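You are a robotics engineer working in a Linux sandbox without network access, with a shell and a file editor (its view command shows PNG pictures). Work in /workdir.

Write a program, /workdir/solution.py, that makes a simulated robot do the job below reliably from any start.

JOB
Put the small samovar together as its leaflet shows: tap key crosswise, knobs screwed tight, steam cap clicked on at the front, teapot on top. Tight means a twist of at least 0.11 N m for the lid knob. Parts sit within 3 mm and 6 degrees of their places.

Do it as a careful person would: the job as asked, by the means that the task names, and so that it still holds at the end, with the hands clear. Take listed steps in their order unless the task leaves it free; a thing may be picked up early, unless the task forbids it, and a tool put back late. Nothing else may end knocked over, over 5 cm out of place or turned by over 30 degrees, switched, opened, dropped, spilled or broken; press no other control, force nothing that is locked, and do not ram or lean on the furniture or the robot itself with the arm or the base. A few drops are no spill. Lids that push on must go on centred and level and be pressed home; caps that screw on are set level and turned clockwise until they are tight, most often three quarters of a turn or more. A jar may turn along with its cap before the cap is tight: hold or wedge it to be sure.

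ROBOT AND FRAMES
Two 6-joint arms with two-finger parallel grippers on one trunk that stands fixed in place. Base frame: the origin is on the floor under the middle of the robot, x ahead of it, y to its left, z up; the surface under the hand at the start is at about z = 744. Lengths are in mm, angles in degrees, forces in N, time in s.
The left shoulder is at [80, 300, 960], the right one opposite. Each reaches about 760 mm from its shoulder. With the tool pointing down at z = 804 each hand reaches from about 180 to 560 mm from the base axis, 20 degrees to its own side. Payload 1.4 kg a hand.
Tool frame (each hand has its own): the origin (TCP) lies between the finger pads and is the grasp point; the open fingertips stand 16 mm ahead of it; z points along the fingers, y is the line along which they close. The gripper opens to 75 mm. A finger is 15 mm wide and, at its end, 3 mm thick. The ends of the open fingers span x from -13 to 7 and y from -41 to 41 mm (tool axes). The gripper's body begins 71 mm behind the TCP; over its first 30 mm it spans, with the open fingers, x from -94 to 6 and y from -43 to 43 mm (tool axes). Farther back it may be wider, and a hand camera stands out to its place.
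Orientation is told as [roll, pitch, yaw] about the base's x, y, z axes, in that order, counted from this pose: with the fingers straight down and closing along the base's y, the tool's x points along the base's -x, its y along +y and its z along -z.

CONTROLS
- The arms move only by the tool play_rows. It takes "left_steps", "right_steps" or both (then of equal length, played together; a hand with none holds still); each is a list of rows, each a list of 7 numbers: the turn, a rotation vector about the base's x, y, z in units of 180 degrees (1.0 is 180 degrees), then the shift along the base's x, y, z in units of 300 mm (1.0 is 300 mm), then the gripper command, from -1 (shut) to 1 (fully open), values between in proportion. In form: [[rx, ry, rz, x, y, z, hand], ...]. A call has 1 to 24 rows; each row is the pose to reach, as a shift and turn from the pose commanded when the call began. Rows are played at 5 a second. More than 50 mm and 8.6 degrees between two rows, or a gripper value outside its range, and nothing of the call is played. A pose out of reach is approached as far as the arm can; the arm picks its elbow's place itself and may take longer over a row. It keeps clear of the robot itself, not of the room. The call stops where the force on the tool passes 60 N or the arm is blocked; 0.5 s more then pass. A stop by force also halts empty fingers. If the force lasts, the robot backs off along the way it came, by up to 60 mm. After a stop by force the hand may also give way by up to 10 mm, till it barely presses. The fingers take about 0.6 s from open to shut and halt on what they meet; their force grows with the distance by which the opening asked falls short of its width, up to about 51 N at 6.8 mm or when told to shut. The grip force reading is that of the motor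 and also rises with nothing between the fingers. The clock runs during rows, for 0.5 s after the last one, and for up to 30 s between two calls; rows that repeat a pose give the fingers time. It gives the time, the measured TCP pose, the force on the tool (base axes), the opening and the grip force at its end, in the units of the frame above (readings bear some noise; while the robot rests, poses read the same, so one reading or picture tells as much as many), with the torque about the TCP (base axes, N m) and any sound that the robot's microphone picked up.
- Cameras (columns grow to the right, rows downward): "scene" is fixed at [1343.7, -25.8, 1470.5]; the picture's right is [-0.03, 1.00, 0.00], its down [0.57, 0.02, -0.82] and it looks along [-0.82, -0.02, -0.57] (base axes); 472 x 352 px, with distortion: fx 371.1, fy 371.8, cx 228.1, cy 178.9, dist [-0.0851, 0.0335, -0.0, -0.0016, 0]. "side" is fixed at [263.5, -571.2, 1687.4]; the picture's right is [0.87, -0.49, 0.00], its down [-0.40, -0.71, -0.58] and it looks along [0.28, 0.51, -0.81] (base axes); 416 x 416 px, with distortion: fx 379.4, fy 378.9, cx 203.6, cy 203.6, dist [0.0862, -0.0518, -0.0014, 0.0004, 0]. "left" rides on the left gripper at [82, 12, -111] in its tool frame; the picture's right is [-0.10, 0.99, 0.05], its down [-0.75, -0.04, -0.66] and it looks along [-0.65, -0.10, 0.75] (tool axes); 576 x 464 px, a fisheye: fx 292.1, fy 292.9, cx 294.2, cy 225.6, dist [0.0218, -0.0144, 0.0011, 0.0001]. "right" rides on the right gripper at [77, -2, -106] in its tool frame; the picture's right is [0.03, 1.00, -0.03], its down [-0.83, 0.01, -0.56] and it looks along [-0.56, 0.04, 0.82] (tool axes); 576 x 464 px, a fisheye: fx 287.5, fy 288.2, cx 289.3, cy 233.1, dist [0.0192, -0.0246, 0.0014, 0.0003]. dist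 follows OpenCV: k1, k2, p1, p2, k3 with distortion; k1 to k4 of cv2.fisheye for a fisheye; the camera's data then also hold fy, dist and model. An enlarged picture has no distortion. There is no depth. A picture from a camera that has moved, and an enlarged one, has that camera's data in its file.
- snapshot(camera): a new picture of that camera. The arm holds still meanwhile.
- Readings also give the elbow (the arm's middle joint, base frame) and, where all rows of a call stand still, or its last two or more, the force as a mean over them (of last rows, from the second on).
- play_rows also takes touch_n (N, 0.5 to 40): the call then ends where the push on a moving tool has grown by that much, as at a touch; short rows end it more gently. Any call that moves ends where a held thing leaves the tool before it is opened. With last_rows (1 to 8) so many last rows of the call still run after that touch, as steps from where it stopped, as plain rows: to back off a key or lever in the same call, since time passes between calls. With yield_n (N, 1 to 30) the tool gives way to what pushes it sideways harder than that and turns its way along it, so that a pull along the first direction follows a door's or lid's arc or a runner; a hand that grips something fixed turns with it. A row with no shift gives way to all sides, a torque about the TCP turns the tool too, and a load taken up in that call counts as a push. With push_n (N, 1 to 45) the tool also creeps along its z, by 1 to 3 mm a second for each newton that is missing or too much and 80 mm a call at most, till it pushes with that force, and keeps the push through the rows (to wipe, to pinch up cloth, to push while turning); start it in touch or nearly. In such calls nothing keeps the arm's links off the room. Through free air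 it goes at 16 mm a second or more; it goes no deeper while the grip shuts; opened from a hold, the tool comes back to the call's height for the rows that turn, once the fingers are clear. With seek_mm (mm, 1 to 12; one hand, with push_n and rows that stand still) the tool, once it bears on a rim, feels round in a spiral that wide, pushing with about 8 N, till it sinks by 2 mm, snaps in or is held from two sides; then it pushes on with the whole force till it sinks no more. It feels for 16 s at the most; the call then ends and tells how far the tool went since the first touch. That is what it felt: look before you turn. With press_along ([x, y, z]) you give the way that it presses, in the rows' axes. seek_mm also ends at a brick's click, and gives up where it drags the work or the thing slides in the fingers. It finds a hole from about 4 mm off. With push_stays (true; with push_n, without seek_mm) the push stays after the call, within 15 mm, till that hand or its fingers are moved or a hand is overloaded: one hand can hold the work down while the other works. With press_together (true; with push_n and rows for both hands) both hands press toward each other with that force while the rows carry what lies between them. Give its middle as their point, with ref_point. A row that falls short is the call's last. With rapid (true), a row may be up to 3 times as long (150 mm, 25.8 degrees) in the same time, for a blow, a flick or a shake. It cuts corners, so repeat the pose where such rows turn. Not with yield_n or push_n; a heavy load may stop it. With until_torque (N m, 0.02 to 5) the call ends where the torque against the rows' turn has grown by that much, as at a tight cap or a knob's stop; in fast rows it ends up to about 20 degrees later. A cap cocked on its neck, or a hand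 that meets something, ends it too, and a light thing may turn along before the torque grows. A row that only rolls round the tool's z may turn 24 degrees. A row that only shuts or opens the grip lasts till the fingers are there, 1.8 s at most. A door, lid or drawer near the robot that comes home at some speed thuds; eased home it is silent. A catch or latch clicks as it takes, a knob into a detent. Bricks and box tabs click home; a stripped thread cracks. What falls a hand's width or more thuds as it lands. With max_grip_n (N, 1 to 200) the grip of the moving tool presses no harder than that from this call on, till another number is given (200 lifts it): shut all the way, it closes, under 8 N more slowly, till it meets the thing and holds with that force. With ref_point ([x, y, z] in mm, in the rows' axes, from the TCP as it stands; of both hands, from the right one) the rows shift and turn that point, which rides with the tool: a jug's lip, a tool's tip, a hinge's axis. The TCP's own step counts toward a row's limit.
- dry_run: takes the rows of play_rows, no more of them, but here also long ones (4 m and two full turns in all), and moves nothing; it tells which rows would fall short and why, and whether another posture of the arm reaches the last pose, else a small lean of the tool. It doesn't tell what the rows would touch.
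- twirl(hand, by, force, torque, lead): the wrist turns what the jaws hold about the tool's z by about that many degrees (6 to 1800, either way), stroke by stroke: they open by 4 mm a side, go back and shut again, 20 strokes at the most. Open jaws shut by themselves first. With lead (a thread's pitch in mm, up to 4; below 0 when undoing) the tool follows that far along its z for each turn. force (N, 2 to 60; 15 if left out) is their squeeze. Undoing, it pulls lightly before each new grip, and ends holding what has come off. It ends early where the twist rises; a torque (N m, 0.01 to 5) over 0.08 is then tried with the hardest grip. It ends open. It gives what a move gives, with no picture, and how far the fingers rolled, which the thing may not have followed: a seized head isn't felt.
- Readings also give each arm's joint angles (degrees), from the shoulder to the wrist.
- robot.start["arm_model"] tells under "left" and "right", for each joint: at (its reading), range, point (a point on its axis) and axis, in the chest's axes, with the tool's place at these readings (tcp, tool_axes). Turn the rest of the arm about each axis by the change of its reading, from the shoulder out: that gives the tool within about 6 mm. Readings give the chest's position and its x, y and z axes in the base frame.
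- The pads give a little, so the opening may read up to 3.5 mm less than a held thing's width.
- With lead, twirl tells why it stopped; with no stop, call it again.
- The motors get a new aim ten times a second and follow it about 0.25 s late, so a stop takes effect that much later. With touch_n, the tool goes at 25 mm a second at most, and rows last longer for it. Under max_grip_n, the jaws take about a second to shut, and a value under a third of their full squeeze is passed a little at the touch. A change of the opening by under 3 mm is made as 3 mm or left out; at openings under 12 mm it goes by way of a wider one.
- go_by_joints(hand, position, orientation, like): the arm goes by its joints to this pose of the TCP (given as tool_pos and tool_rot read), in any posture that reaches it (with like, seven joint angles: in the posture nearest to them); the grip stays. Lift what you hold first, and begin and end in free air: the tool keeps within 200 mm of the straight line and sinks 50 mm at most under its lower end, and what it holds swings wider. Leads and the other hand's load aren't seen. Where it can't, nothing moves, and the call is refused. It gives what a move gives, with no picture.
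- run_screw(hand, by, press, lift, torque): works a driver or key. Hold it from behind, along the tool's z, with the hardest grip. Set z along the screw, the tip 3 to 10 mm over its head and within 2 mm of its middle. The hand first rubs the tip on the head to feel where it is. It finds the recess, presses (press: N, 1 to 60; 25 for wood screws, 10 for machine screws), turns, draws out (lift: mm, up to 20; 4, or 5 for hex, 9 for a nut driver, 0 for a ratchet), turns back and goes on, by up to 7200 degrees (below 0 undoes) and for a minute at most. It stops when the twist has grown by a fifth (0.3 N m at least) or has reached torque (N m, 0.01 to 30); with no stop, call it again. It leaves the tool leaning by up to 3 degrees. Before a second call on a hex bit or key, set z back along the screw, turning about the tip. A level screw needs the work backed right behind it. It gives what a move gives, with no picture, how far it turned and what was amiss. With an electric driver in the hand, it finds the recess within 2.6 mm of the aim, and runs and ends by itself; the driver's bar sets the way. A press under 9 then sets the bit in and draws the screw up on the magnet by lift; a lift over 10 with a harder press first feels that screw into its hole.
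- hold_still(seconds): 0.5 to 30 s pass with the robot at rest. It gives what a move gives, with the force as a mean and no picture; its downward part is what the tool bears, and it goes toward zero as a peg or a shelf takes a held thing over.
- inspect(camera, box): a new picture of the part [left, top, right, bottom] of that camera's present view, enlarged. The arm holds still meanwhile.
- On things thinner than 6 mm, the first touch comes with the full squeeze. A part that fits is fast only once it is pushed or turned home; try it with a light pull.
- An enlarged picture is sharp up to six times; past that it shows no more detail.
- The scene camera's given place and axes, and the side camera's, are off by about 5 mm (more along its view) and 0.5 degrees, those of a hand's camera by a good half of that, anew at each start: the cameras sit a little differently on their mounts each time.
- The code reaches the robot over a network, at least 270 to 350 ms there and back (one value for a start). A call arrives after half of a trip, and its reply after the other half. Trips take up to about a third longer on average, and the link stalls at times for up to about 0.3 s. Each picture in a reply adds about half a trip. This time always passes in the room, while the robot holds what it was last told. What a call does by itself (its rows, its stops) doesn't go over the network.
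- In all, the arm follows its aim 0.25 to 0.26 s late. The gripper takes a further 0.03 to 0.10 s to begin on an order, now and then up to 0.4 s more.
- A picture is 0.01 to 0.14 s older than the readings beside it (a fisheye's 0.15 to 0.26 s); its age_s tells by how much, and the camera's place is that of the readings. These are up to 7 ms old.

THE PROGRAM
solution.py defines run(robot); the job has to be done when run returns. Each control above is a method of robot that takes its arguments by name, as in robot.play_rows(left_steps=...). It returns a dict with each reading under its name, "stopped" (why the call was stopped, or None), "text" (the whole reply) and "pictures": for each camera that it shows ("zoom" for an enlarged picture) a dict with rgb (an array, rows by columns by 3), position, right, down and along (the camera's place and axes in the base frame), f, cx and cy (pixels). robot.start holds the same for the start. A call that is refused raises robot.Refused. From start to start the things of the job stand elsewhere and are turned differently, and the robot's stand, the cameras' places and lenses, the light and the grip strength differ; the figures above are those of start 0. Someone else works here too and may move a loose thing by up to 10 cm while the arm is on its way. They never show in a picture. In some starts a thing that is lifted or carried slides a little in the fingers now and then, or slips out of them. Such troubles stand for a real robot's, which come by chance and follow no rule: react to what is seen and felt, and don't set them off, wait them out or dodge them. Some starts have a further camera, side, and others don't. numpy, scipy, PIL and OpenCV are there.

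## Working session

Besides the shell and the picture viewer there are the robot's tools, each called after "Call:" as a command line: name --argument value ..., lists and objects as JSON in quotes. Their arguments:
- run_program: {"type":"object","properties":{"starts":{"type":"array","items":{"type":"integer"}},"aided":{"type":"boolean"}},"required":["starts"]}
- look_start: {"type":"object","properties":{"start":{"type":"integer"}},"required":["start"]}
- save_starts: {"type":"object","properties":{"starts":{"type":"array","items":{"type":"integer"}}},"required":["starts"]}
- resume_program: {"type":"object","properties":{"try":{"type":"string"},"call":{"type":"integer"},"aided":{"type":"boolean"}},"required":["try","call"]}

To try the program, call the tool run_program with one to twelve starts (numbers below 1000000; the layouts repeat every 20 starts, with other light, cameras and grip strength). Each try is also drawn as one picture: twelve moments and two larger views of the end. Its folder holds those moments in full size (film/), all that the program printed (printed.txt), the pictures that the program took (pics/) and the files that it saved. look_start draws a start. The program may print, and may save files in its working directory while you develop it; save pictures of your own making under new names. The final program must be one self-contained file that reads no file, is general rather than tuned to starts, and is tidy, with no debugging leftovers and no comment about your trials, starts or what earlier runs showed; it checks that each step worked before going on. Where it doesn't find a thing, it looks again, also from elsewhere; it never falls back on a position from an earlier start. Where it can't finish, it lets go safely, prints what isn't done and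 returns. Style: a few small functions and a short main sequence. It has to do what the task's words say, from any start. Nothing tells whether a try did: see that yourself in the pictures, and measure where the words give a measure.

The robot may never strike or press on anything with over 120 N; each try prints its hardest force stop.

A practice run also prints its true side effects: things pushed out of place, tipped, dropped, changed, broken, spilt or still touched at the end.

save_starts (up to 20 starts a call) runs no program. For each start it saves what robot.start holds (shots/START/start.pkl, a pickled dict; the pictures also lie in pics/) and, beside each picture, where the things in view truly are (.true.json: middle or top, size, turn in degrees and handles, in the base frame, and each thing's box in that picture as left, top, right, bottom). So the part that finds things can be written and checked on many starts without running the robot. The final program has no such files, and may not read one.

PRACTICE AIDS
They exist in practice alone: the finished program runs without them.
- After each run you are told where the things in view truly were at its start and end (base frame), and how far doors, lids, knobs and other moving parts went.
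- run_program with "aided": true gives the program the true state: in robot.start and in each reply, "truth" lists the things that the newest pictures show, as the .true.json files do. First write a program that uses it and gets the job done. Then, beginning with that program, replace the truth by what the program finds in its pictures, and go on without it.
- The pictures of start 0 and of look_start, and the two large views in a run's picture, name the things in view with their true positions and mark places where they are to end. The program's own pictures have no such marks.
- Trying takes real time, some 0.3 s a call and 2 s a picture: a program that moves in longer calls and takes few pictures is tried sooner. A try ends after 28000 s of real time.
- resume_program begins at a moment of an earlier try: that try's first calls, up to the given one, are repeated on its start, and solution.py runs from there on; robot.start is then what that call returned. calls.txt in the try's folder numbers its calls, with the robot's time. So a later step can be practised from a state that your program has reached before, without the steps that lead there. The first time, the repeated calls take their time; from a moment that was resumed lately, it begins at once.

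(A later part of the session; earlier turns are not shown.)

```bash
cd /workdir; cat src/g_sight.py
```

```text
# ---------------------------------------------------------------- finding things

FAIR, GOOD = 0.25, 0.42


def in_sight(picture, points):
    """The pixels of some points, and which of the points the picture shows."""
    pixels = picture.project(points)
    seen = ((pixels > 0) & (pixels < picture.size - 1)).all(1)
    for shape, place in picture.blockers:
        seen[seen] = ~shape.hides(apply(inv(place), points[seen]), apply(inv(place), picture.pose[:3, 3]))
    return np.round(pixels).astype(int), seen


def tinted(picture, thing, pixels):
    return TINTS[thing.tint](*picture.rgb[pixels[:, 1], pixels[:, 0]].T.astype(float))


def likeness(picture, thing, T):
    """From 0 to 1: how much of a thing would be in sight at this pose, and how far the picture has its colour there."""
    centre = apply(T, thing.shape.centre)
    if norm(centre - picture.pose[:3, 3]) > 500 and any(norm(centre - place) < 15 for place in thing.not_at):
        return 0.0
    pixels, seen = in_sight(picture, apply(T, thing.shape.core.skin))
    return min(tinted(picture, thing, pixels[seen]).sum() / len(seen) / 0.7, 1.0)


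def resting_spread(T, height=0.8):
    """How far the pose of a thing that rests on the table may be from one that was guessed."""
    return [30, 30, height, 1.5, 1.5, 30] if T[2, 2] > 0.99 else [30, 30, max(height, 2.5), 10, 10, 20]


def search(bench, picture, thing, middle, reach, height=0.8):
    """The best fit of a thing that rests, in any of its ways, within reach of a point of the table."""
    picture, shape = bench.blocked(picture, thing), bench.figure(thing)
    cell = max(0.14 * norm(picture.pose[:3, 3] - middle), shape.radius)
    count = int(np.ceil(2 * reach / cell))
    steps = (np.arange(count) - (count - 1) / 2) * 2 * reach / count
    places = [np.r_[middle[:2] + [x, y], bench.level + BOARD_TOP * bool(thing.grips)] for x in steps for y in steps]
    best = Fit(np.eye(4))
    for tilt in thing.tilts:
        period = 360 if tilt else 0 if shape.marks else thing.period
        guesses = [thing.resting(tilt, turn, place) for place in places for turn in np.arange(0, period or 1, 15)]
        starts = []
        for T, _ in candidates(picture, shape.core, guesses, 1.2 * reach / count, level=True)[:200]:
            if len(starts) < 8 and likeness(picture, thing, T) > 0.5:
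                starts.append(2 * [bench.grounded(thing, T, picture.pose[:3, 3])])
        fit = locate([picture], shape, starts, lambda T: resting_spread(T, height), 180,
                     lambda f: f.match * likeness(picture, thing, f.pose))
        fit.match *= likeness(picture, thing, fit.pose)
        best = max(best, fit, key=lambda f: f.match)
    return best


def view_of(bench, camera, point, radius):
    """An enlarged picture from a fixed camera."""
    lens = bench.fixed[camera]
    picture = enlarge(bench.robot, camera, lens, apply(inv(lens.pose), point), radius)
    picture.pose[:3, 3], picture.blockers = lens.pose[:3, 3], [(TRUNK, np.eye(4))]
    return picture


def find_samovar(bench):
    """Finds the samovar, and with it the table's height. The fixed cameras' places are made to agree on it."""
    fits, middle, first = {}, np.array([460.0, -50.0, bench.level + 60]), bench.body.pose is None
    height = 12 if first else 0.8
    for camera in bench.fixed:
        rough = search(bench, view_of(bench, camera, middle, 360), bench.body, middle, 270, height)
        if rough.match > 0.1:
            place = apply(rough.pose, BODY.core.centre)
            fits[camera] = search(bench, view_of(bench, camera, place, 150), bench.body, place, 50, height)
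    best = max(fits.values(), key=lambda f: f.match, default=Fit(np.eye(4)))
    if best.match > FAIR:
        bench.update(bench.body, upright(best.pose, BODY))
    elif first:
        raise Trouble("the samovar is not to be seen")
    if first:
        bench.level = best.pose[2, 3]
        for camera, fit in fits.items():
            bench.fixed[camera].pose[:3, 3] += gap(fit.pose, best.pose)[:3] * (fit.match > FAIR)


def find_board(bench, board, side):
    """Finds the blue board on one side of the samovar by its colour, then by its edges."""
    middle = np.r_[bench.body.pose[:2, 3] + [0, 300 * side], bench.level + BOARD_TOP]
    steps = np.arange(-260, 261, 4.0)
    grid = middle + np.array([(x, y, 0) for y in steps for x in steps])
    votes, pictures = np.zeros(len(grid), np.float32), []
    for camera in bench.fixed:
        pictures.append(bench.blocked(view_of(bench, camera, middle, 300), board))
        pixels, seen = in_sight(pictures[-1], grid)
        votes[seen] += tinted(pictures[-1], board, pixels[seen]) - 0.25
    found = []
    for turn in range(-180, 0, 3):
        inside = (abs(apply(spin(-turn), grid - middle)[:, :2]) < [102, 135]).all(1)
        scores = cv2.filter2D(votes.reshape(len(steps), -1), -1, np.float32(inside).reshape(len(steps), -1),
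                              borderType=cv2.BORDER_CONSTANT)
        found.append((scores.max(), turn, scores.argmax()))
    _, turn, k = max(found)
    T = pose(rot(turn * UP), grid[k] - BOARD_TOP * UP)
    board.pose = refine(pictures[:1], board.shape, T, T, [5, 5, 0.5, 0.2, 0.2, 2], (3, 2, 1.5, 1)).pose


def upright(T, shape):
    """A pose stood upright about the shape's middle."""
    return about(apply(T, shape.centre), rotvec(swing(T[:3, 2], UP))) @ T


def see(bench, arm, thing, reach=8.0, turns=0, detail=None, anchor=True):
    """Looks at a standing thing with a hand's camera. With anchor that puts the hand's pose right, else the thing's.

    reach and turns tell how far it may be from where it is thought to be; detail is a ball to enlarge as well.
    """
    shape, standing = bench.figure(thing), thing.pose[2, 2] > 0.98
    pictures = [bench.blocked(arm.look(thing.centre, 0.9 * shape.radius + reach), thing)]
    twists = (0,) if standing or not turns else (0, -14, 14, 166, 180, 194)
    guesses = [about(thing.centre, twist * UP) @ thing.pose for twist in twists]
    spread = np.r_[np.full(3, reach), 3, 3, 5] if standing else np.r_[np.full(3, reach), 3 + np.full(3, min(turns, 7))]
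    fit, before = fit_near(pictures[0], shape, guesses, reach, spread, turns * standing), arm.pose
    if fit.match < FAIR:
        return fit
    if detail:
        pictures.append(bench.blocked(arm.look(apply(fit.pose @ inv(thing.pose), detail[0]), detail[1]), thing))
        fit = refine(pictures, shape, explore(pictures, shape, fit.pose, fit.pose, spread, 2.5), fit.pose, spread, (1.5, 1.0), 400)
    if standing:
        doubt = np.linalg.inv(fit.information + np.diag(1 / spread ** 2))[3:5, 3:5]
        arm.learn_level(fit.pose[:3, 2], 6 * doubt + 0.15 * np.eye(2))
        for picture in pictures:
            picture.move(arm.pose @ inv(before))
        T = arm.pose @ inv(before) @ fit.pose
        fit = refine(pictures, shape, T, upright(T, shape), [reach, reach, reach, 0.3, 0.3, 5], (1.5, 1.0), 400)
    step = anchor * (apply(thing.pose, shape.core.centre) - apply(fit.pose, shape.core.centre))
    if norm(arm.offset + step) > 40:
        step[:2] = 0
    arm.offset = arm.offset + step
    bench.update(thing, thing.unspun(shift(*step) @ fit.pose, thing.pose))
    return fit


def see_held(bench, arm, reach=3.0):
    """Looks at the thing in a hand and notes how it sits between the fingers."""
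    thing, tool = arm.held, arm.pose
    picture = bench.blocked(arm.look(apply(tool @ arm.hold, thing.shape.centre), 0.9 * thing.shape.radius + reach + 4), thing)
    axes = np.kron(np.eye(2), tool[:3, :3])
    spread = axes @ np.diag([reach, 1.5, reach, 2, 4 + reach / 2, 2]) ** 2 @ axes.T
    pivots = (0, -10, 10) if reach > 5 else (0,)
    fit = fit_near(picture, thing.shape, [tool @ pose(rot([0, a, 0])) @ arm.hold for a in pivots], reach, spread, 12)
    if fit.match > FAIR:
        arm.hold = thing.unspun(inv(arm.pose) @ fit.pose, arm.hold)
    return fit


def find(bench, thing):
    """Finds a loose part with the fixed cameras: where it was last, or by its board."""
    best = Fit(np.eye(4))
    for place, camera in itertools.product([thing.home.pose[:3, 3], *thing.last_near], bench.fixed):
        place = np.r_[place[:2], bench.level]
        if (camera, *place) not in bench.views:
            bench.views[(camera, *place)] = view_of(bench, camera, place, 200)
        best = max(best, search(bench, bench.views[(camera, *place)], thing, place, 175), key=lambda f: f.match)
        if best.match > GOOD:
            break
    if best.match > (GOOD if thing.sure else FAIR):
        thing.pose, thing.sure = best.pose, best.match > GOOD
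    return best


def find_nearby(bench, arm, thing, place, reach):
    """Looks for a loose part near a place with a hand's camera. Tells whether it is there."""
    place = np.r_[place[:2], bench.level + BOARD_TOP]
    fit = search(bench, arm.look(place, reach + thing.shape.radius), thing, place, reach, 5)
    if fit.match > GOOD - 0.07:
        thing.pose = fit.pose
    return thing.pose is fit.pose


def survey(bench):
    """Finds everything on the table, the large things first."""
    bench.views.clear()
    find_samovar(bench)
    for board, side in zip(bench.boards, (1, -1)):
        find_board(bench, board, side)
    for thing in sorted(bench.parts, key=lambda t: -t.shape.radius):
        if not thing.seated and not bench.holder(thing):
            find(bench, thing)
```

```bash
cd /workdir; cat src/h_steps.py
```

```text
# ---------------------------------------------------------------- handling

TIGHT = 0.11  # N m
THREAD = 1080  # about as many degrees take a knob down its stud


def parking(arm):
    return aimed(65 * arm.side, 25, [230, 630 * arm.side, 1060])


def make_way(arm):
    """Takes an arm from its starting pose up and out of the cameras' view."""
    up = aimed(heading(arm.pose[:3, 3] - arm.base), 25, [*arm.pose[:2, 3], 1060])
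    arm.follow(glide([arm.pose, up, aimed(30 * arm.side, 25, [370, 480 * arm.side, 1060]), parking(arm)], arm.base), 45)


def travel(bench, arm, goal):
    """Takes a hand to a goal by a clear way."""
    arm.follow(route(bench, arm, goal), 40)


def park(bench, arm):
    if norm(gap(arm.pose, parking(arm))[:3]) > 60:
        travel(bench, arm, parking(arm))


def get_bearings(bench, arm):
    """Learns an arm's errors from a look at the samovar, before it goes near anything."""
    base = bench.body.pose[:3, 3]
    for turn in (25, -20):
        bearing = heading(base - arm.base) + turn
        tools = np.array([aimed(bearing, 35, base + rot(bearing * UP) @ [-back, 0, 290]) for back in range(120, 400, 10)])
        travel(bench, arm, tools[np.minimum(posture(arm.base, tools)[0], 6).argmax()])
        if arm.finger_match < 0.33:
            arm.find_fingers()
        if see(bench, arm, bench.body, 45, 180).match > FAIR:
            arm.knows_errors = True


def take_hold(arm, thing, tool, width):
    """Shuts the fingers on a thing, at a tool pose close by."""
    if not arm.settle(tool, 1.0):
        raise Trouble("the fingers have met something")
    hold = inv(arm.pose) @ thing.pose
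    arm.set_grip(0, max_grip_n=thing.squeeze)
    if abs(arm.opening + 1.5 - width) > 3.5:
        arm.set_grip(width + PLAY)
        raise Trouble("the fingers have missed it")
    arm.held, arm.hold, arm.width = thing, hold, width


def lookout(bench, place):
    """The arm and the tool pose that give the clearest view of a place on the table."""
    options, obstacles = [], bench.obstacles(with_boards=False)
    for arm in bench.arms:
        tools = np.array([aimed(heading(place - arm.base) + turn, lean, place) @ shift(-18, 0, -172)
                          for turn in range(-80, 81, 20) for lean in range(-30, 51, 10)])
        sight = place + np.linspace(0.15, 0.9, 12)[:, None] * ((tools @ arm.mount)[:, None, :3, 3] - place)
        room = np.minimum(posture(arm.base, tools)[0], clearance(bench, arm, tools, WIDE_OPEN, obstacles)[:, 0] - 15)
        merit = room + 0.3 * distance_of(sight, np.zeros(12), obstacles) - 20 * tools[:, 2, 2] - norm(place - arm.base) / 50
        options += [(m, arm, tool) for m, tool in zip(merit[room > 4], tools[room > 4])]
    return max(options, key=lambda option: option[0], default=(0, None, None))[1:]


def call_up(bench, arm):
    """Gets an arm ready for work, and the other one out of its way."""
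    park(bench, bench.arms[arm is bench.arms[0]])
    if not arm.knows_errors:
        get_bearings(bench, arm)


def seek(bench, thing):
    """Looks for a missing part with the hands' cameras, in the likeliest places first."""
    hints = [*thing.last_near, thing.home.pose[:3, 3]]
    places = [np.r_[hints[0][:2] + [x, y], bench.level] for x in range(-360, 361, 120) for y in range(-600, 601, 120)]
    places.sort(key=lambda place: min(norm((place - hint)[:2]) for hint in hints))
    for place in [p for p in places if 170 < p[0] < 720 and norm((p - bench.body.pose[:3, 3])[:2]) > 45][:14]:
        arm, tool = lookout(bench, place)
        if arm:
            call_up(bench, arm)
            travel(bench, arm, tool)
            if find_nearby(bench, arm, thing, place, 90):
                return
    raise Trouble("it is nowhere to be seen")


def make_out(bench, arm, thing, reach):
    """Finds a part with the camera of a hand that has come for it."""
    if thing.seated:
        misfit(bench, arm, thing, reach)
    elif see(bench, arm, thing, reach, 180).match < FAIR:
        if not any(find_nearby(bench, arm, thing, thing.centre, wider) for wider in (45, 120)):
            thing.not_at.append(thing.centre)
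            thing.lose(thing.centre)
            raise Trouble("it is not where it was")
    thing.sure = True


def misfit(bench, arm, thing, reach=15.0):
    """Looks at a seated part and at what it sits on. Gives the step from its seat to where it is."""
    if see(bench, arm, thing.parent, reach, 25).match < FAIR:
        raise Trouble(f"the {thing.parent.name} is not where it was")
    if see(bench, arm, thing, 6, 25, anchor=False).match < FAIR:
        if not thing.sure:
            thing.lose(thing.centre)
        thing.sure = False
        raise Trouble("it is not to be seen on its seat")
    error = gap(thing.goal, thing.pose)
    return np.r_[error[:3], wrap(error[5], thing.period) if thing.period else 0]


def approach(bench, thing, planner):
    """Brings a hand, with open fingers, just short of the grasp that a planner picks. Gives the planner's move."""
    move = planner(bench, thing)
    for reach in (25, 15, 15, 15, 15):
        arm, expected = move.arm, thing.pose
        call_up(bench, arm)
        travel(bench, arm, vantage(thing.pose @ move.grasp, move.width))
        arm.set_grip(move.width + PLAY)
        make_out(bench, arm, thing, reach)
        if norm(gap(expected, thing.pose)) < 5:
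            break
        move = planner(bench, thing)
    else:
        raise Trouble("it does not lie still")
    travel(bench, arm, backed_off(thing.pose @ move.grasp, move.width, 26))
    arm.settle(backed_off(thing.pose @ move.grasp, move.width, 22), 2.0)
    if see(bench, arm, thing).match < FAIR:
        raise Trouble("it is not to be seen from close by")
    arm.creep(backed_off(thing.pose @ move.grasp, move.width, 20))
    return move


def pick(bench, thing):
    """Takes a part up for its next move, and gives that move."""
    move = approach(bench, thing, plan)
    take_hold(move.arm, thing, thing.pose @ move.grasp, move.width)
    thing.seated = False
    move.arm.move(raised(move.arm.pose, 32))
    see_held(bench, move.arm, 6)
    return move


def placing(bench, arm, goal, rise):
    """The pose, of all that look like a goal, in which the held thing is easiest to set down."""
    goals = np.array([goal @ spin(turn) for turn in range(0, 360, arm.held.period or 5)])
    return goals[awkwardness(bench, arm, arm.held, goal, goals @ inv(arm.hold), arm.width, rise).argmin()]


def let_go(bench, arm):
    """Takes back any push and opens the fingers."""
    thing = arm.held
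    if not thing.seated:
        thing.pose = arm.pose @ arm.hold
    arm.ease()
    arm.held = None
    arm.set_grip(arm.width + PLAY)


def release(bench, arm):
    """Lets go of the held thing and draws the hand back."""
    if arm.held:
        let_go(bench, arm)
    arm.creep(arm.pose, backed_off(arm.pose, arm.width, 30), vantage(arm.pose, arm.width))


def set_down(bench, arm, goal):
    """Sets the held thing down for a new grasp."""
    goal = placing(bench, arm, goal, 30)
    travel(bench, arm, raised(goal, 25) @ inv(arm.hold))
    see_held(bench, arm, 6)
    arm.settle(raised(goal, 10) @ inv(arm.hold), 1.2)
    arm.lower(goal @ inv(arm.hold), 12)
    release(bench, arm)


def line_up(bench, arm):
    """Brings the held part just over its seat. Gives the pose that it is to have there."""
    thing = arm.held
    turn = inv(thing.goal) @ placing(bench, arm, thing.goal, thing.depth + 25)

    def over(height):
        return raised(thing.goal @ turn, thing.depth + height) @ inv(arm.hold)

    travel(bench, arm, over(30))
    for reach in (20, 5, 5, 5):
        seen = see_held(bench, arm, min(reach, 8)), see(bench, arm, thing.parent, reach, 10, (thing.goal[:3, 3] + thing.depth * UP, 35))
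        if min(fit.match for fit in seen) < FAIR:
            raise Trouble("it is not to be seen over its seat")
        in_line = reach == 5 and norm(gap(arm.pose, over(7))[:2]) < 2.5
        arm.settle(over(7), 0.7 if in_line else 1.2)
        if in_line:
            break
    return thing.goal @ turn


def insert(bench, arm):
    """Lowers the held part into its seat, as far as it goes without force, and feels round if it does not sink in."""
    thing = arm.held
    for attempt, distance in enumerate((0, 0, 1.3, 1.3, 1.3, 2.2, 2.2, 2.2, 2.2)):
        aside = shift(*(rot(137.5 * attempt * UP) @ [distance, 0, 0]))
        left = arm.lower(aside @ raised(line_up(bench, arm), thing.rest) @ inv(arm.hold), 0 if thing.loose_fit else 12)
        if left < 2.5:
            thing.pose, thing.seated = raised(thing.goal, thing.rest), True
            return
        arm.move(raised(arm.pose, max(thing.depth - thing.rest - left, 0) + 14))
    raise Trouble("it does not go into its seat")


def seat(bench, thing):
    """Takes a loose part to its seat, by way of stopovers if need be. Gives the arm that has set it there."""
    if thing.pose is None:
        seek(bench, thing)
    for _ in range(4):
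        if not bench.holder(thing):
            move = pick(bench, thing)
            if move.stopover is not None:
                set_down(bench, move.arm, move.stopover)
    arm = bench.holder(thing)
    if not arm:
        raise Trouble("no grasp suits its seat")
    insert(bench, arm)
    release(bench, arm)
    return arm


def stroke(bench, arm, sweep, drift):
    """Turns the held knob clockwise and leads it back by its drift. Near the thread's end it goes in short steps and
    presses the samovar to the table. Tells whether the twist has stayed over TIGHT."""
    knob, start = arm.held, arm.pose
    angle, excess = 0, 0.0
    while angle < sweep + 10 * (excess > 0):
        free = THREAD - 30 - knob.turned
        step = min(free, sweep - angle) if free > 0 else 4 if excess else 8
        arm.creep(*[shift(*(-drift * a / sweep)) @ about(knob.centre, -a * UP) @ start for a in range(angle, angle + step + 1, 2)],
                  push=steadying(bench, knob, 7 if free > 0 else 18))
        angle, knob.turned = angle + step, knob.turned + step
        excess = max(excess + arm.twist - TIGHT, 0) * (free <= 0)
        if excess > 0.15:
            return True
    return False


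def screw_tight(bench, knob):
    """Turns a knob that sits on its stud, stroke by stroke, till it is tight. Gives the arm."""
    move = approach(bench, knob, plan_strokes)
    arm, place = move.arm, knob.centre
    while knob.turned < 2 * THREAD:
        take_hold(arm, knob, knob.pose @ move.grasp, move.width)
        knob.tight = stroke(bench, arm, move.sweep, (knob.centre - place)[:2])
        if knob.tight:
            release(bench, arm)
            return arm
        let_go(bench, arm)
        arm.follow([about(knob.centre, -a * UP) @ knob.pose @ move.grasp for a in range(move.sweep, -1, -5)], 9)
        if see(bench, arm, knob, anchor=False).match < FAIR:
            raise Trouble("it is not to be seen on its stud")
    knob.turned = THREAD
    raise Trouble("it does not come tight")


def press_home(bench, cap):
    """Presses the steam cap onto its vent, harder and harder till it clicks. Gives the arm.

    The grip slackens along with the push, so that the fingers cannot prise the cap off again.
    """
    move = approach(bench, cap, plan_press)
    arm = move.arm
    take_hold(arm, cap, cap.pose @ move.grasp, move.width)
    tool, force = raised(arm.pose, -2), 0
    while force < 8 or not bench.clicked and force < 60 and arm.load < 46:
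        force += 4
        arm.play(arm.rows([tool], 4, steadying(bench, cap, force)))
    for force in range(force - 4, -1, -4):
        arm.play(arm.rows([tool], 4, steadying(bench, cap, force)), max_grip_n=force + 4)
    release(bench, arm)
    if not bench.clicked:
        raise Trouble("it has not clicked on")
    cap.pose = cap.goal
    return arm


def straighten(bench, thing, turn):
    """Turns a seated part about its axis. Gives the arm."""
    move = approach(bench, thing, plan_turn)
    take_hold(move.arm, thing, thing.pose @ move.grasp, move.width)
    move.arm.settle(about(thing.pose[:3, 3], turn * UP) @ move.arm.pose, 1.0)
    bench.update(thing, thing.pose @ spin(turn))
    release(bench, move.arm)
    return move.arm


def check_seat(bench, arm, thing):
    """Makes sure that a part sits in its place, and turns it straight if need be. Gives the arm that is at it."""
    for _ in range(8):
        *off, turn = misfit(bench, arm, thing)
        if norm(off) > 6 and not (thing.done or thing.rest):
            thing.seated = False
            raise Trouble("it does not sit in its place")
        if abs(turn) < thing.turn_tolerance:
            bench.update(thing, thing.goal @ spin(turn))
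            return arm
        arm = straighten(bench, thing, -np.clip(turn, -30, 30))
    raise Trouble("it does not sit straight")


def install(bench, thing):
    """Puts a part in its place, makes it fast and checks it."""
    arm = None if thing.seated else seat(bench, thing)
    if thing in bench.knobs and not thing.tight:
        arm = screw_tight(bench, thing)
    if thing is bench.cap and not bench.clicked:
        arm = press_home(bench, thing)
    arm = check_seat(bench, arm or approach(bench, thing, plan_turn).arm, thing)
    if thing in (bench.knobs[1], bench.cap):
        check_seat(bench, arm, bench.lid)


def withdraw(bench, arm):
    """Frees a hand from what it is at, and takes it out of the way."""
    for _ in range(3):
        with contextlib.suppress(Trouble, bench.robot.Refused):
            if arm.held and not arm.held.seated:
                arm.move(raised(arm.pose, arm.held.depth + 15))
            elif norm(gap(arm.pose, parking(arm))[:3]) > 60:
                release(bench, arm)
            park(bench, arm)
            return


def persist(bench, thing):
    """Installs a part. After any trouble the hands withdraw, and everything is looked for anew."""
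    while not thing.done:
        try:
            install(bench, thing)
            thing.done = True
        except (Trouble, bench.robot.Refused) as trouble:
            print(f"{thing.name}: {trouble}")
            thing.failures += 1
            if thing.failures > 6:
                raise
            for arm in bench.arms:
                withdraw(bench, arm)
            survey(bench)


def finish(bench):
    """Puts back what a hand still holds, takes the hands clear and tells what is not done."""
    for arm in bench.arms:
        with contextlib.suppress(Trouble, bench.robot.Refused):
            if arm.held and not arm.held.seated:
                set_down(bench, arm, arm.held.pose)
        withdraw(bench, arm)
    missing = [thing.name for thing in bench.parts if not thing.done]
    print("Not done: " + ", ".join(missing) if missing else "The samovar is put together.")


def run(robot):
    bench = Bench(robot)
    try:
        for arm in bench.arms:
            make_way(arm)
        survey(bench)
        for thing in bench.parts:
            persist(bench, thing)
    except (Trouble, robot.Refused) as trouble:
        print(f"Giving up: {trouble}")
    finish(bench)
```

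```bash
cd /workdir; cat src/c_vision.py
```

```text
# ---------------------------------------------------------------- pictures

class Lens:
    """A camera's data: turns points in the camera's axes into pixels."""

    def __init__(self, data):
        u, _, v = np.linalg.svd(np.array([data["right"], data["down"], data["along"]], float).T)
        self.pose = pose(u @ v, data["position"])
        self.focal = np.array([data["f"], data.get("fy", data["f"])])
        self.middle = np.array([data["cx"], data["cy"]])
        self.size = np.array(data["rgb"].shape[1::-1])
        self.model, self.dist = data.get("model"), data.get("dist")

    def pixels(self, points):
        if self.model == "fisheye":
            r = norm(points[..., :2], axis=-1, keepdims=True) + 1e-9
            angle = np.arctan2(r, points[..., 2:])
            flat = points[..., :2] / r * angle * np.polyval([*self.dist[3::-1], 1], np.minimum(angle, 1.5) ** 2)
        else:
            flat = points[..., :2] / np.maximum(points[..., 2:], 1e-3)
            if self.model == "radial":
                r2 = np.minimum((flat ** 2).sum(-1, keepdims=True), 1)
                flat = flat * (1 + self.dist[0] * r2 + self.dist[1] * r2 ** 2)
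        return flat * self.focal + self.middle


class Picture(Lens):
    """An enlarged picture. Its pose is the camera's in the frame in which things are fitted."""

    def __init__(self, data):
        super().__init__(data)
        self.rgb = data["rgb"]
        self.blockers, self.riders = [], 0
        self._fields = {}

    def project(self, points):
        return self.pixels(apply(inv(self.pose), points))

    def move(self, change):
        """Moves the camera, and with it the first blockers, which ride on its hand."""
        self.pose = change @ self.pose
        self.blockers = [(shape, change @ T if k < self.riders else T) for k, (shape, T) in enumerate(self.blockers)]

    def rays(self, pixels):
        flat = (np.asarray(pixels, float) - self.middle) / self.focal
        return unit(np.concatenate([flat, np.ones_like(flat[..., :1])], -1)) @ self.pose[:3, :3].T

    def scale(self, point):
        """Pixels to the millimetre at a point."""
        return self.focal[0] / max(apply(inv(self.pose), point)[2], 1)

    @cached_property
    def tones(self):
        return 20 * np.sqrt(self.rgb.astype(np.float32) + 12)

    @cached_property
    def smooth(self):
        return cv2.GaussianBlur(self.tones, (0, 0), 0.9)

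    def field(self, step):
        """How clear an edge is at each pixel and which way it runs, as a doubled angle, in a picture step times smaller."""
        if step not in self._fields:
            small = cv2.GaussianBlur(self.tones, (0, 0), 0.5 + 0.6 * step)[::step, ::step]
            gx, gy = cv2.Sobel(small, -1, 1, 0) / 8, cv2.Sobel(small, -1, 0, 1) / 8
            xx, yy, xy = (cv2.GaussianBlur((a * b).sum(2), (0, 0), 0.6) for a, b in ((gx, gx), (gy, gy), (gx, gy)))
            around = cv2.dilate(xx + yy, np.ones((5, 5), np.uint8))
            self._fields[step] = np.dstack([xx - yy, 2 * xy]) / (0.6 * (xx + yy) + 0.4 * around + 12)[..., None]
        return self._fields[step]


def outline(picture, shape, T, count=300):
    """About count evenly spread points on the lines of a shape that show in a picture, and the lines' directions."""
    eye = apply(inv(T), picture.pose[:3, 3])
    e = shape.edges
    view = eye - (e[:, :3] + e[:, 3:6]) / 2
    faces = ((e[:, 6:9] * view).sum(1) > 0).astype(int) + ((e[:, 9:12] * view).sum(1) > 0)
    rows = np.flatnonzero(np.where(faces == 2, e[:, 13], (faces == 1) * e[:, 12]))
    ends = picture.project(apply(T, e[rows, :6].reshape(-1, 2, 3)))
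    length = norm(np.diff(np.clip(ends, -20, picture.size + 20), axis=1)[:, 0], axis=1)
    length *= ((ends.max(1) > 0) & (ends.min(1) < picture.size)).all(1)
    total = np.cumsum(length)
    if not len(total) or total[-1] < 10:
        return np.zeros((0, 3)), np.zeros((0, 3))
    marks = np.arange(0.5, total[-1], max(total[-1] / count / 1.5, 2.0))
    k = np.searchsorted(total, marks)
    a, b = e[rows[k], :3], e[rows[k], 3:6]
    points = b + (a - b) * ((total[k] - marks) / length[k])[:, None]
    pixels = picture.project(apply(T, points))
    keep = ((pixels > 3) & (pixels < picture.size - 4)).all(1)
    for other, place in [(shape, T), *picture.blockers]:
        if keep.any():
            keep[keep] = ~other.hides(apply(inv(place) @ T, points[keep]), apply(inv(place), picture.pose[:3, 3]))
    return points[keep], unit(b - a)[keep]


def normals(picture, T, points, ways):
    """Where outline points lie in a picture, and the outline's normals there."""
    pixels = picture.project(apply(T, points))
    along = unit(picture.project(apply(T, points + 0.1 * ways)) - pixels)
    return pixels, along[:, ::-1] * [1, -1]


def edges_across(picture, pixels, across, reach):
    """The offsets along each normal, and at each offset how clear an edge peaks there and just where."""
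    offsets = np.arange(-reach - 2, reach + 3)
    grid = (pixels[:, None] + offsets[:, None] * across[:, None]).astype(np.float32)
    along = (across[:, None, ::-1] * [1, -1]).astype(np.float32)
    strips = [cv2.remap(picture.smooth, grid + s * along, None, cv2.INTER_LINEAR, borderMode=cv2.BORDER_REPLICATE)
              for s in (-2, 0, 2)]
    strip = sum(strips) / 3
    slope = norm(strip[:, 2:] - strip[:, :-2], axis=2) / 2
    sideways = norm(strips[2] - strips[0], axis=2)[:, 2:-2] / 4
    before, peak, after = slope[:, :-2], slope[:, 1:-1], slope[:, 2:]
    clear = peak ** 2 / (peak ** 2 + 6 + 6 * sideways ** 2) * ((peak >= before) & (peak > after) & (peak > 1))
    return offsets[2:-2] + 0.5 * (after - before) / np.maximum(2 * peak - before - after, 1e-3) * (clear > 0), clear


def slopes(picture, T, points, pixels, across):
    """By how many pixels each part of a step would move the outline points along their normals."""
    world = apply(T, points)
    slope = np.stack([((picture.project(world + 0.01 * e) - pixels) * across).sum(1) / 0.01 for e in np.eye(3)], 1)
    return np.c_[slope, np.radians(np.cross(world - T[:3, 3], slope))]


def trust_in(clear, off, width):
    return clear / (1 + (off / width) ** 2) ** 2


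def pull(picture, T, points, ways, width):
    """For each outline point: how far off its likeliest edge lies, how far to trust that, and how a step would move it."""
    pixels, across = normals(picture, T, points, ways)
    offsets, clear = edges_across(picture, pixels, across, int(2.5 * width) + 1)
    likely = trust_in(clear, offsets, width)
    best = np.arange(len(points)), likely.argmax(1)
    return offsets[best], likely[best], slopes(picture, T, points, pixels, across)


class Fit:
    """A fitted pose, how well the outline matches (0 to 1), how many points it has and how closely they fix the pose."""

    def __init__(self, T, match=0.0, points=0, information=np.zeros((6, 6))):
        self.pose, self.match, self.points, self.information = T, match, points, information


def firmness(spread):
    return np.diag(1 / np.square(spread)) if np.ndim(spread) == 1 else np.linalg.inv(spread)


def explore(pictures, shape, T, prior, spread, scatter):
    """The best of many quick fits that begin at poses round T, with outlines scattered by about so many pixels."""
    reach, stiffness, tables = int(6 * scatter) + 4, firmness(spread), []
    for picture in pictures:
        points, ways = outline(picture, shape, T, 320 // len(pictures))
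        if len(points) > 5:
            pixels, across = normals(picture, T, points, ways)
            tables.append((*edges_across(picture, pixels, across, reach), slopes(picture, T, points, pixels, across)))
    if not tables:
        return T
    offsets, clear, slope = map(np.concatenate, zip(*tables))
    each, grid, squares = np.arange(len(slope)), np.arange(-reach, reach + 1), slope[:, :, None] * slope[:, None]
    steps = np.random.default_rng(0).multivariate_normal(np.zeros(6), np.linalg.inv(squares.mean(0) / scatter ** 2 + stiffness), 120)
    steps *= np.linspace(0, 1, len(steps))[:, None] ** 0.3
    for width in np.geomspace(0.7 * scatter + 0.6, 1.3, 3):
        likeliest = (clear[:, None] * np.float32(trust_in(1, grid - grid[:, None], width))).argmax(2)
        for _ in range(3):
            at = steps @ slope.T
            edge = each, likeliest[each, np.clip(np.round(at).astype(int) + reach, 0, 2 * reach)]
            off, strain = offsets[edge] - at, gap(T, prior) - steps
            trust = trust_in(clear[edge], off, width)
            weight = trust / (2.5 * width) ** 2
            steps += np.linalg.solve(np.tensordot(weight, squares, 1) + stiffness, ((weight * off) @ slope + strain @ stiffness)[..., None])[..., 0]
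    return moved(T, steps[(trust.mean(1) - 0.003 * (strain @ stiffness * strain).sum(1)).argmax()])


def refine(pictures, shape, T, prior, spread, widths=(4, 2.5, 1.5, 1.0), count=300):
    """Moves a pose till the shape's outline lies on the pictures' edges; spread tells how far prior may be off."""
    stiffness = firmness(spread)
    for width in widths:
        lines = [(p, *outline(p, shape, T, count)) for p in pictures]
        lines = [line for line in lines if len(line[1]) > 5]
        if not lines:
            return Fit(T)
        for _ in range(4):
            off, trust, slope = map(np.concatenate, zip(*(pull(p, T, points, ways, width) for p, points, ways in lines)))
            weighted = slope.T * trust / (2.5 * width) ** 2
            information = weighted @ slope
            T = moved(T, np.linalg.solve(information + stiffness, weighted @ off + stiffness @ gap(T, prior)))
    return Fit(T, trust.mean(), len(trust), information)


def slide(picture, shape, T, reach, grain):
    """Slides a shape's outline over a picture by up to reach mm, in steps of about grain mm.

    Gives the score of every shift, and a function that tells which pixel the shape's centre has after a shift.
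    """
    centre = apply(T, shape.centre)
    step = int(np.clip(round(grain * picture.scale(centre)), 1, 8))
    r = int(np.clip(reach * picture.scale(centre), step, picture.size.max()) / step)
    points, ways = outline(picture, shape, T, 110)
    scores = np.zeros((2 * r + 1, 2 * r + 1), np.float32)
    if len(points) > 12:
        pixels, across = normals(picture, T, points, ways)
        field = picture.field(step)
        first, second = (np.pad(field[..., k], r + 1) for k in (0, 1))
        for (u, v), (x, y) in zip(np.round(pixels / step).astype(int) + 1, across.astype(np.float32)):
            window = slice(v, v + 2 * r + 1), slice(u, u + 2 * r + 1)
            scores += first[window] * (x * x - y * y) + second[window] * (2 * x * y)
        scores /= len(points) + 8
    return scores, picture.project(centre) + step * (np.moveaxis(np.indices(scores.shape)[::-1], 0, -1) - r)


def peaks(scores, count):
    """The places of the highest local maxima."""
    rows, columns = np.nonzero((scores >= cv2.dilate(scores, np.ones((5, 5), np.uint8))) & (scores > 0))
    order = np.argsort(-scores[rows, columns])[:count]
    return list(zip(rows[order], columns[order]))


def best_turn(picture, shape, T, turns):
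    """Turns a pose about its own axis, within a range, till the shape's marks lie on the picture's edges."""
    def score(turn):
        points, ways = outline(picture, shape.marks, T @ spin(turn), 70)
        return pull(picture, T @ spin(turn), points, ways, 2.5)[1].sum() / (len(points) + 10) if len(points) else 0

    def merit(U):
        points, ways = outline(picture, shape.marks, U, 3000)
        favour = 1.25 if abs(gap(T, U)[5]) < 6 else 1
        return favour * (pull(picture, U, points, ways, 1.0)[1] - 0.15).sum() if len(points) else 0

    step = np.clip(np.degrees(4 / picture.scale(T[:3, 3]) / shape.radius), 0.8, 3)
    angles = np.arange(-turns, turns, step)
    tops = [T @ spin(angles[k]) for _, k in peaks(np.array([[score(a) for a in angles]], np.float32), 10 if turns > 30 else 4)]
    return max([refine([picture], shape, U, U, [2, 2, 2, 1, 1, 2], (2, 1.2)).pose for U in [T] + tops], key=merit)


def candidates(picture, shape, guesses, reach, level):
    """Poses near the guessed ones at which the outline may lie, each with its guess, the likeliest first.

    With level, they keep the guesses' heights; else their distances from the camera.
    """
    found, eye = [], picture.pose[:3, 3]
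    for T in guesses:
        scores, pixels = slide(picture, shape, T, reach, shape.radius / 40)
        line = apply(T, shape.centre) - eye
        for place in peaks(scores, 3):
            ray = picture.rays(pixels[place])
            turn = swing(line, ray)
            change = shift(*(ray * line[2] / ray[2] - line)) if level else pose(turn, eye - turn @ eye)
            found.append((scores[place], change @ T, change @ T if level else T))
    found.sort(key=lambda f: -f[0])
    return [(start, guess) for score, start, guess in found if score > 0.5 * found[0][0]]


def locate(pictures, shape, starts, spread, turns=0, merit=lambda fit: fit.match * fit.points / (fit.points + 10)):
    """The best fit of a shape from some candidates; spread gives how far a guess may be off."""
    fits = [(refine(pictures[:1], shape.core if turns > 30 else shape, start, guess, spread(guess), (5, 3, 2), 160), guess)
            for start, guess in starts]
    if not fits:
        return Fit(np.eye(4))
    best, guess = max(fits, key=lambda f: merit(f[0]))
    scatter = np.clip(0.02 * shape.radius * pictures[0].scale(best.pose[:3, 3]), 1.5, 5)
    T = rough = explore(pictures[:1], shape.core if turns > 30 else shape, best.pose, guess, spread(guess), scatter)
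    if shape.marks and turns:
        T = best_turn(pictures[0], shape, rough, turns)
        guess = guess @ spin(gap(rough, T)[5])
    T = explore(pictures, shape, T, guess, spread(guess), max(scatter / 2, 1.5))
    return refine(pictures, shape, T, guess, spread(guess), (1.5, 1.0), 400)


def fit_near(picture, shape, guesses, reach, spread, turns=0, grain=0.05):
    """The best fit of a shape within reach of any guessed pose; grain is the share by which its distance is varied."""
    line = apply(guesses[0], shape.centre) - picture.pose[:3, 3]
    count = int(0.7 * reach / (grain * norm(line)))
    guesses = [shift(*(grain * k * line)) @ T for T in guesses for k in range(-count, count + 1)]
    starts = candidates(picture, shape.core if turns > 30 else shape, guesses, reach, level=False)
    return locate([picture], shape, starts[:6], lambda _: spread, turns)


def enlarge(robot, camera, lens, point, radius):
    """An enlarged picture of a ball, whose middle is given in the camera's axes."""
    sideways = unit(np.cross([0, 1, 0], point))
    rim = lens.pixels(point + radius * np.array([sideways, -sideways, *np.outer([1, -1], unit(np.cross(point, sideways)))]))
    half = np.clip((rim.max(0) - rim.min(0)) / 2, lens.size.min() / 14, lens.size.min() * 0.4)
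    middle = np.clip((rim.max(0) + rim.min(0)) / 2, half, lens.size - half)
    corners = np.round(np.r_[middle - half, middle + half]).astype(int).tolist()
    return Picture(robot.inspect(camera=camera, box=corners)["pictures"]["zoom"])
```

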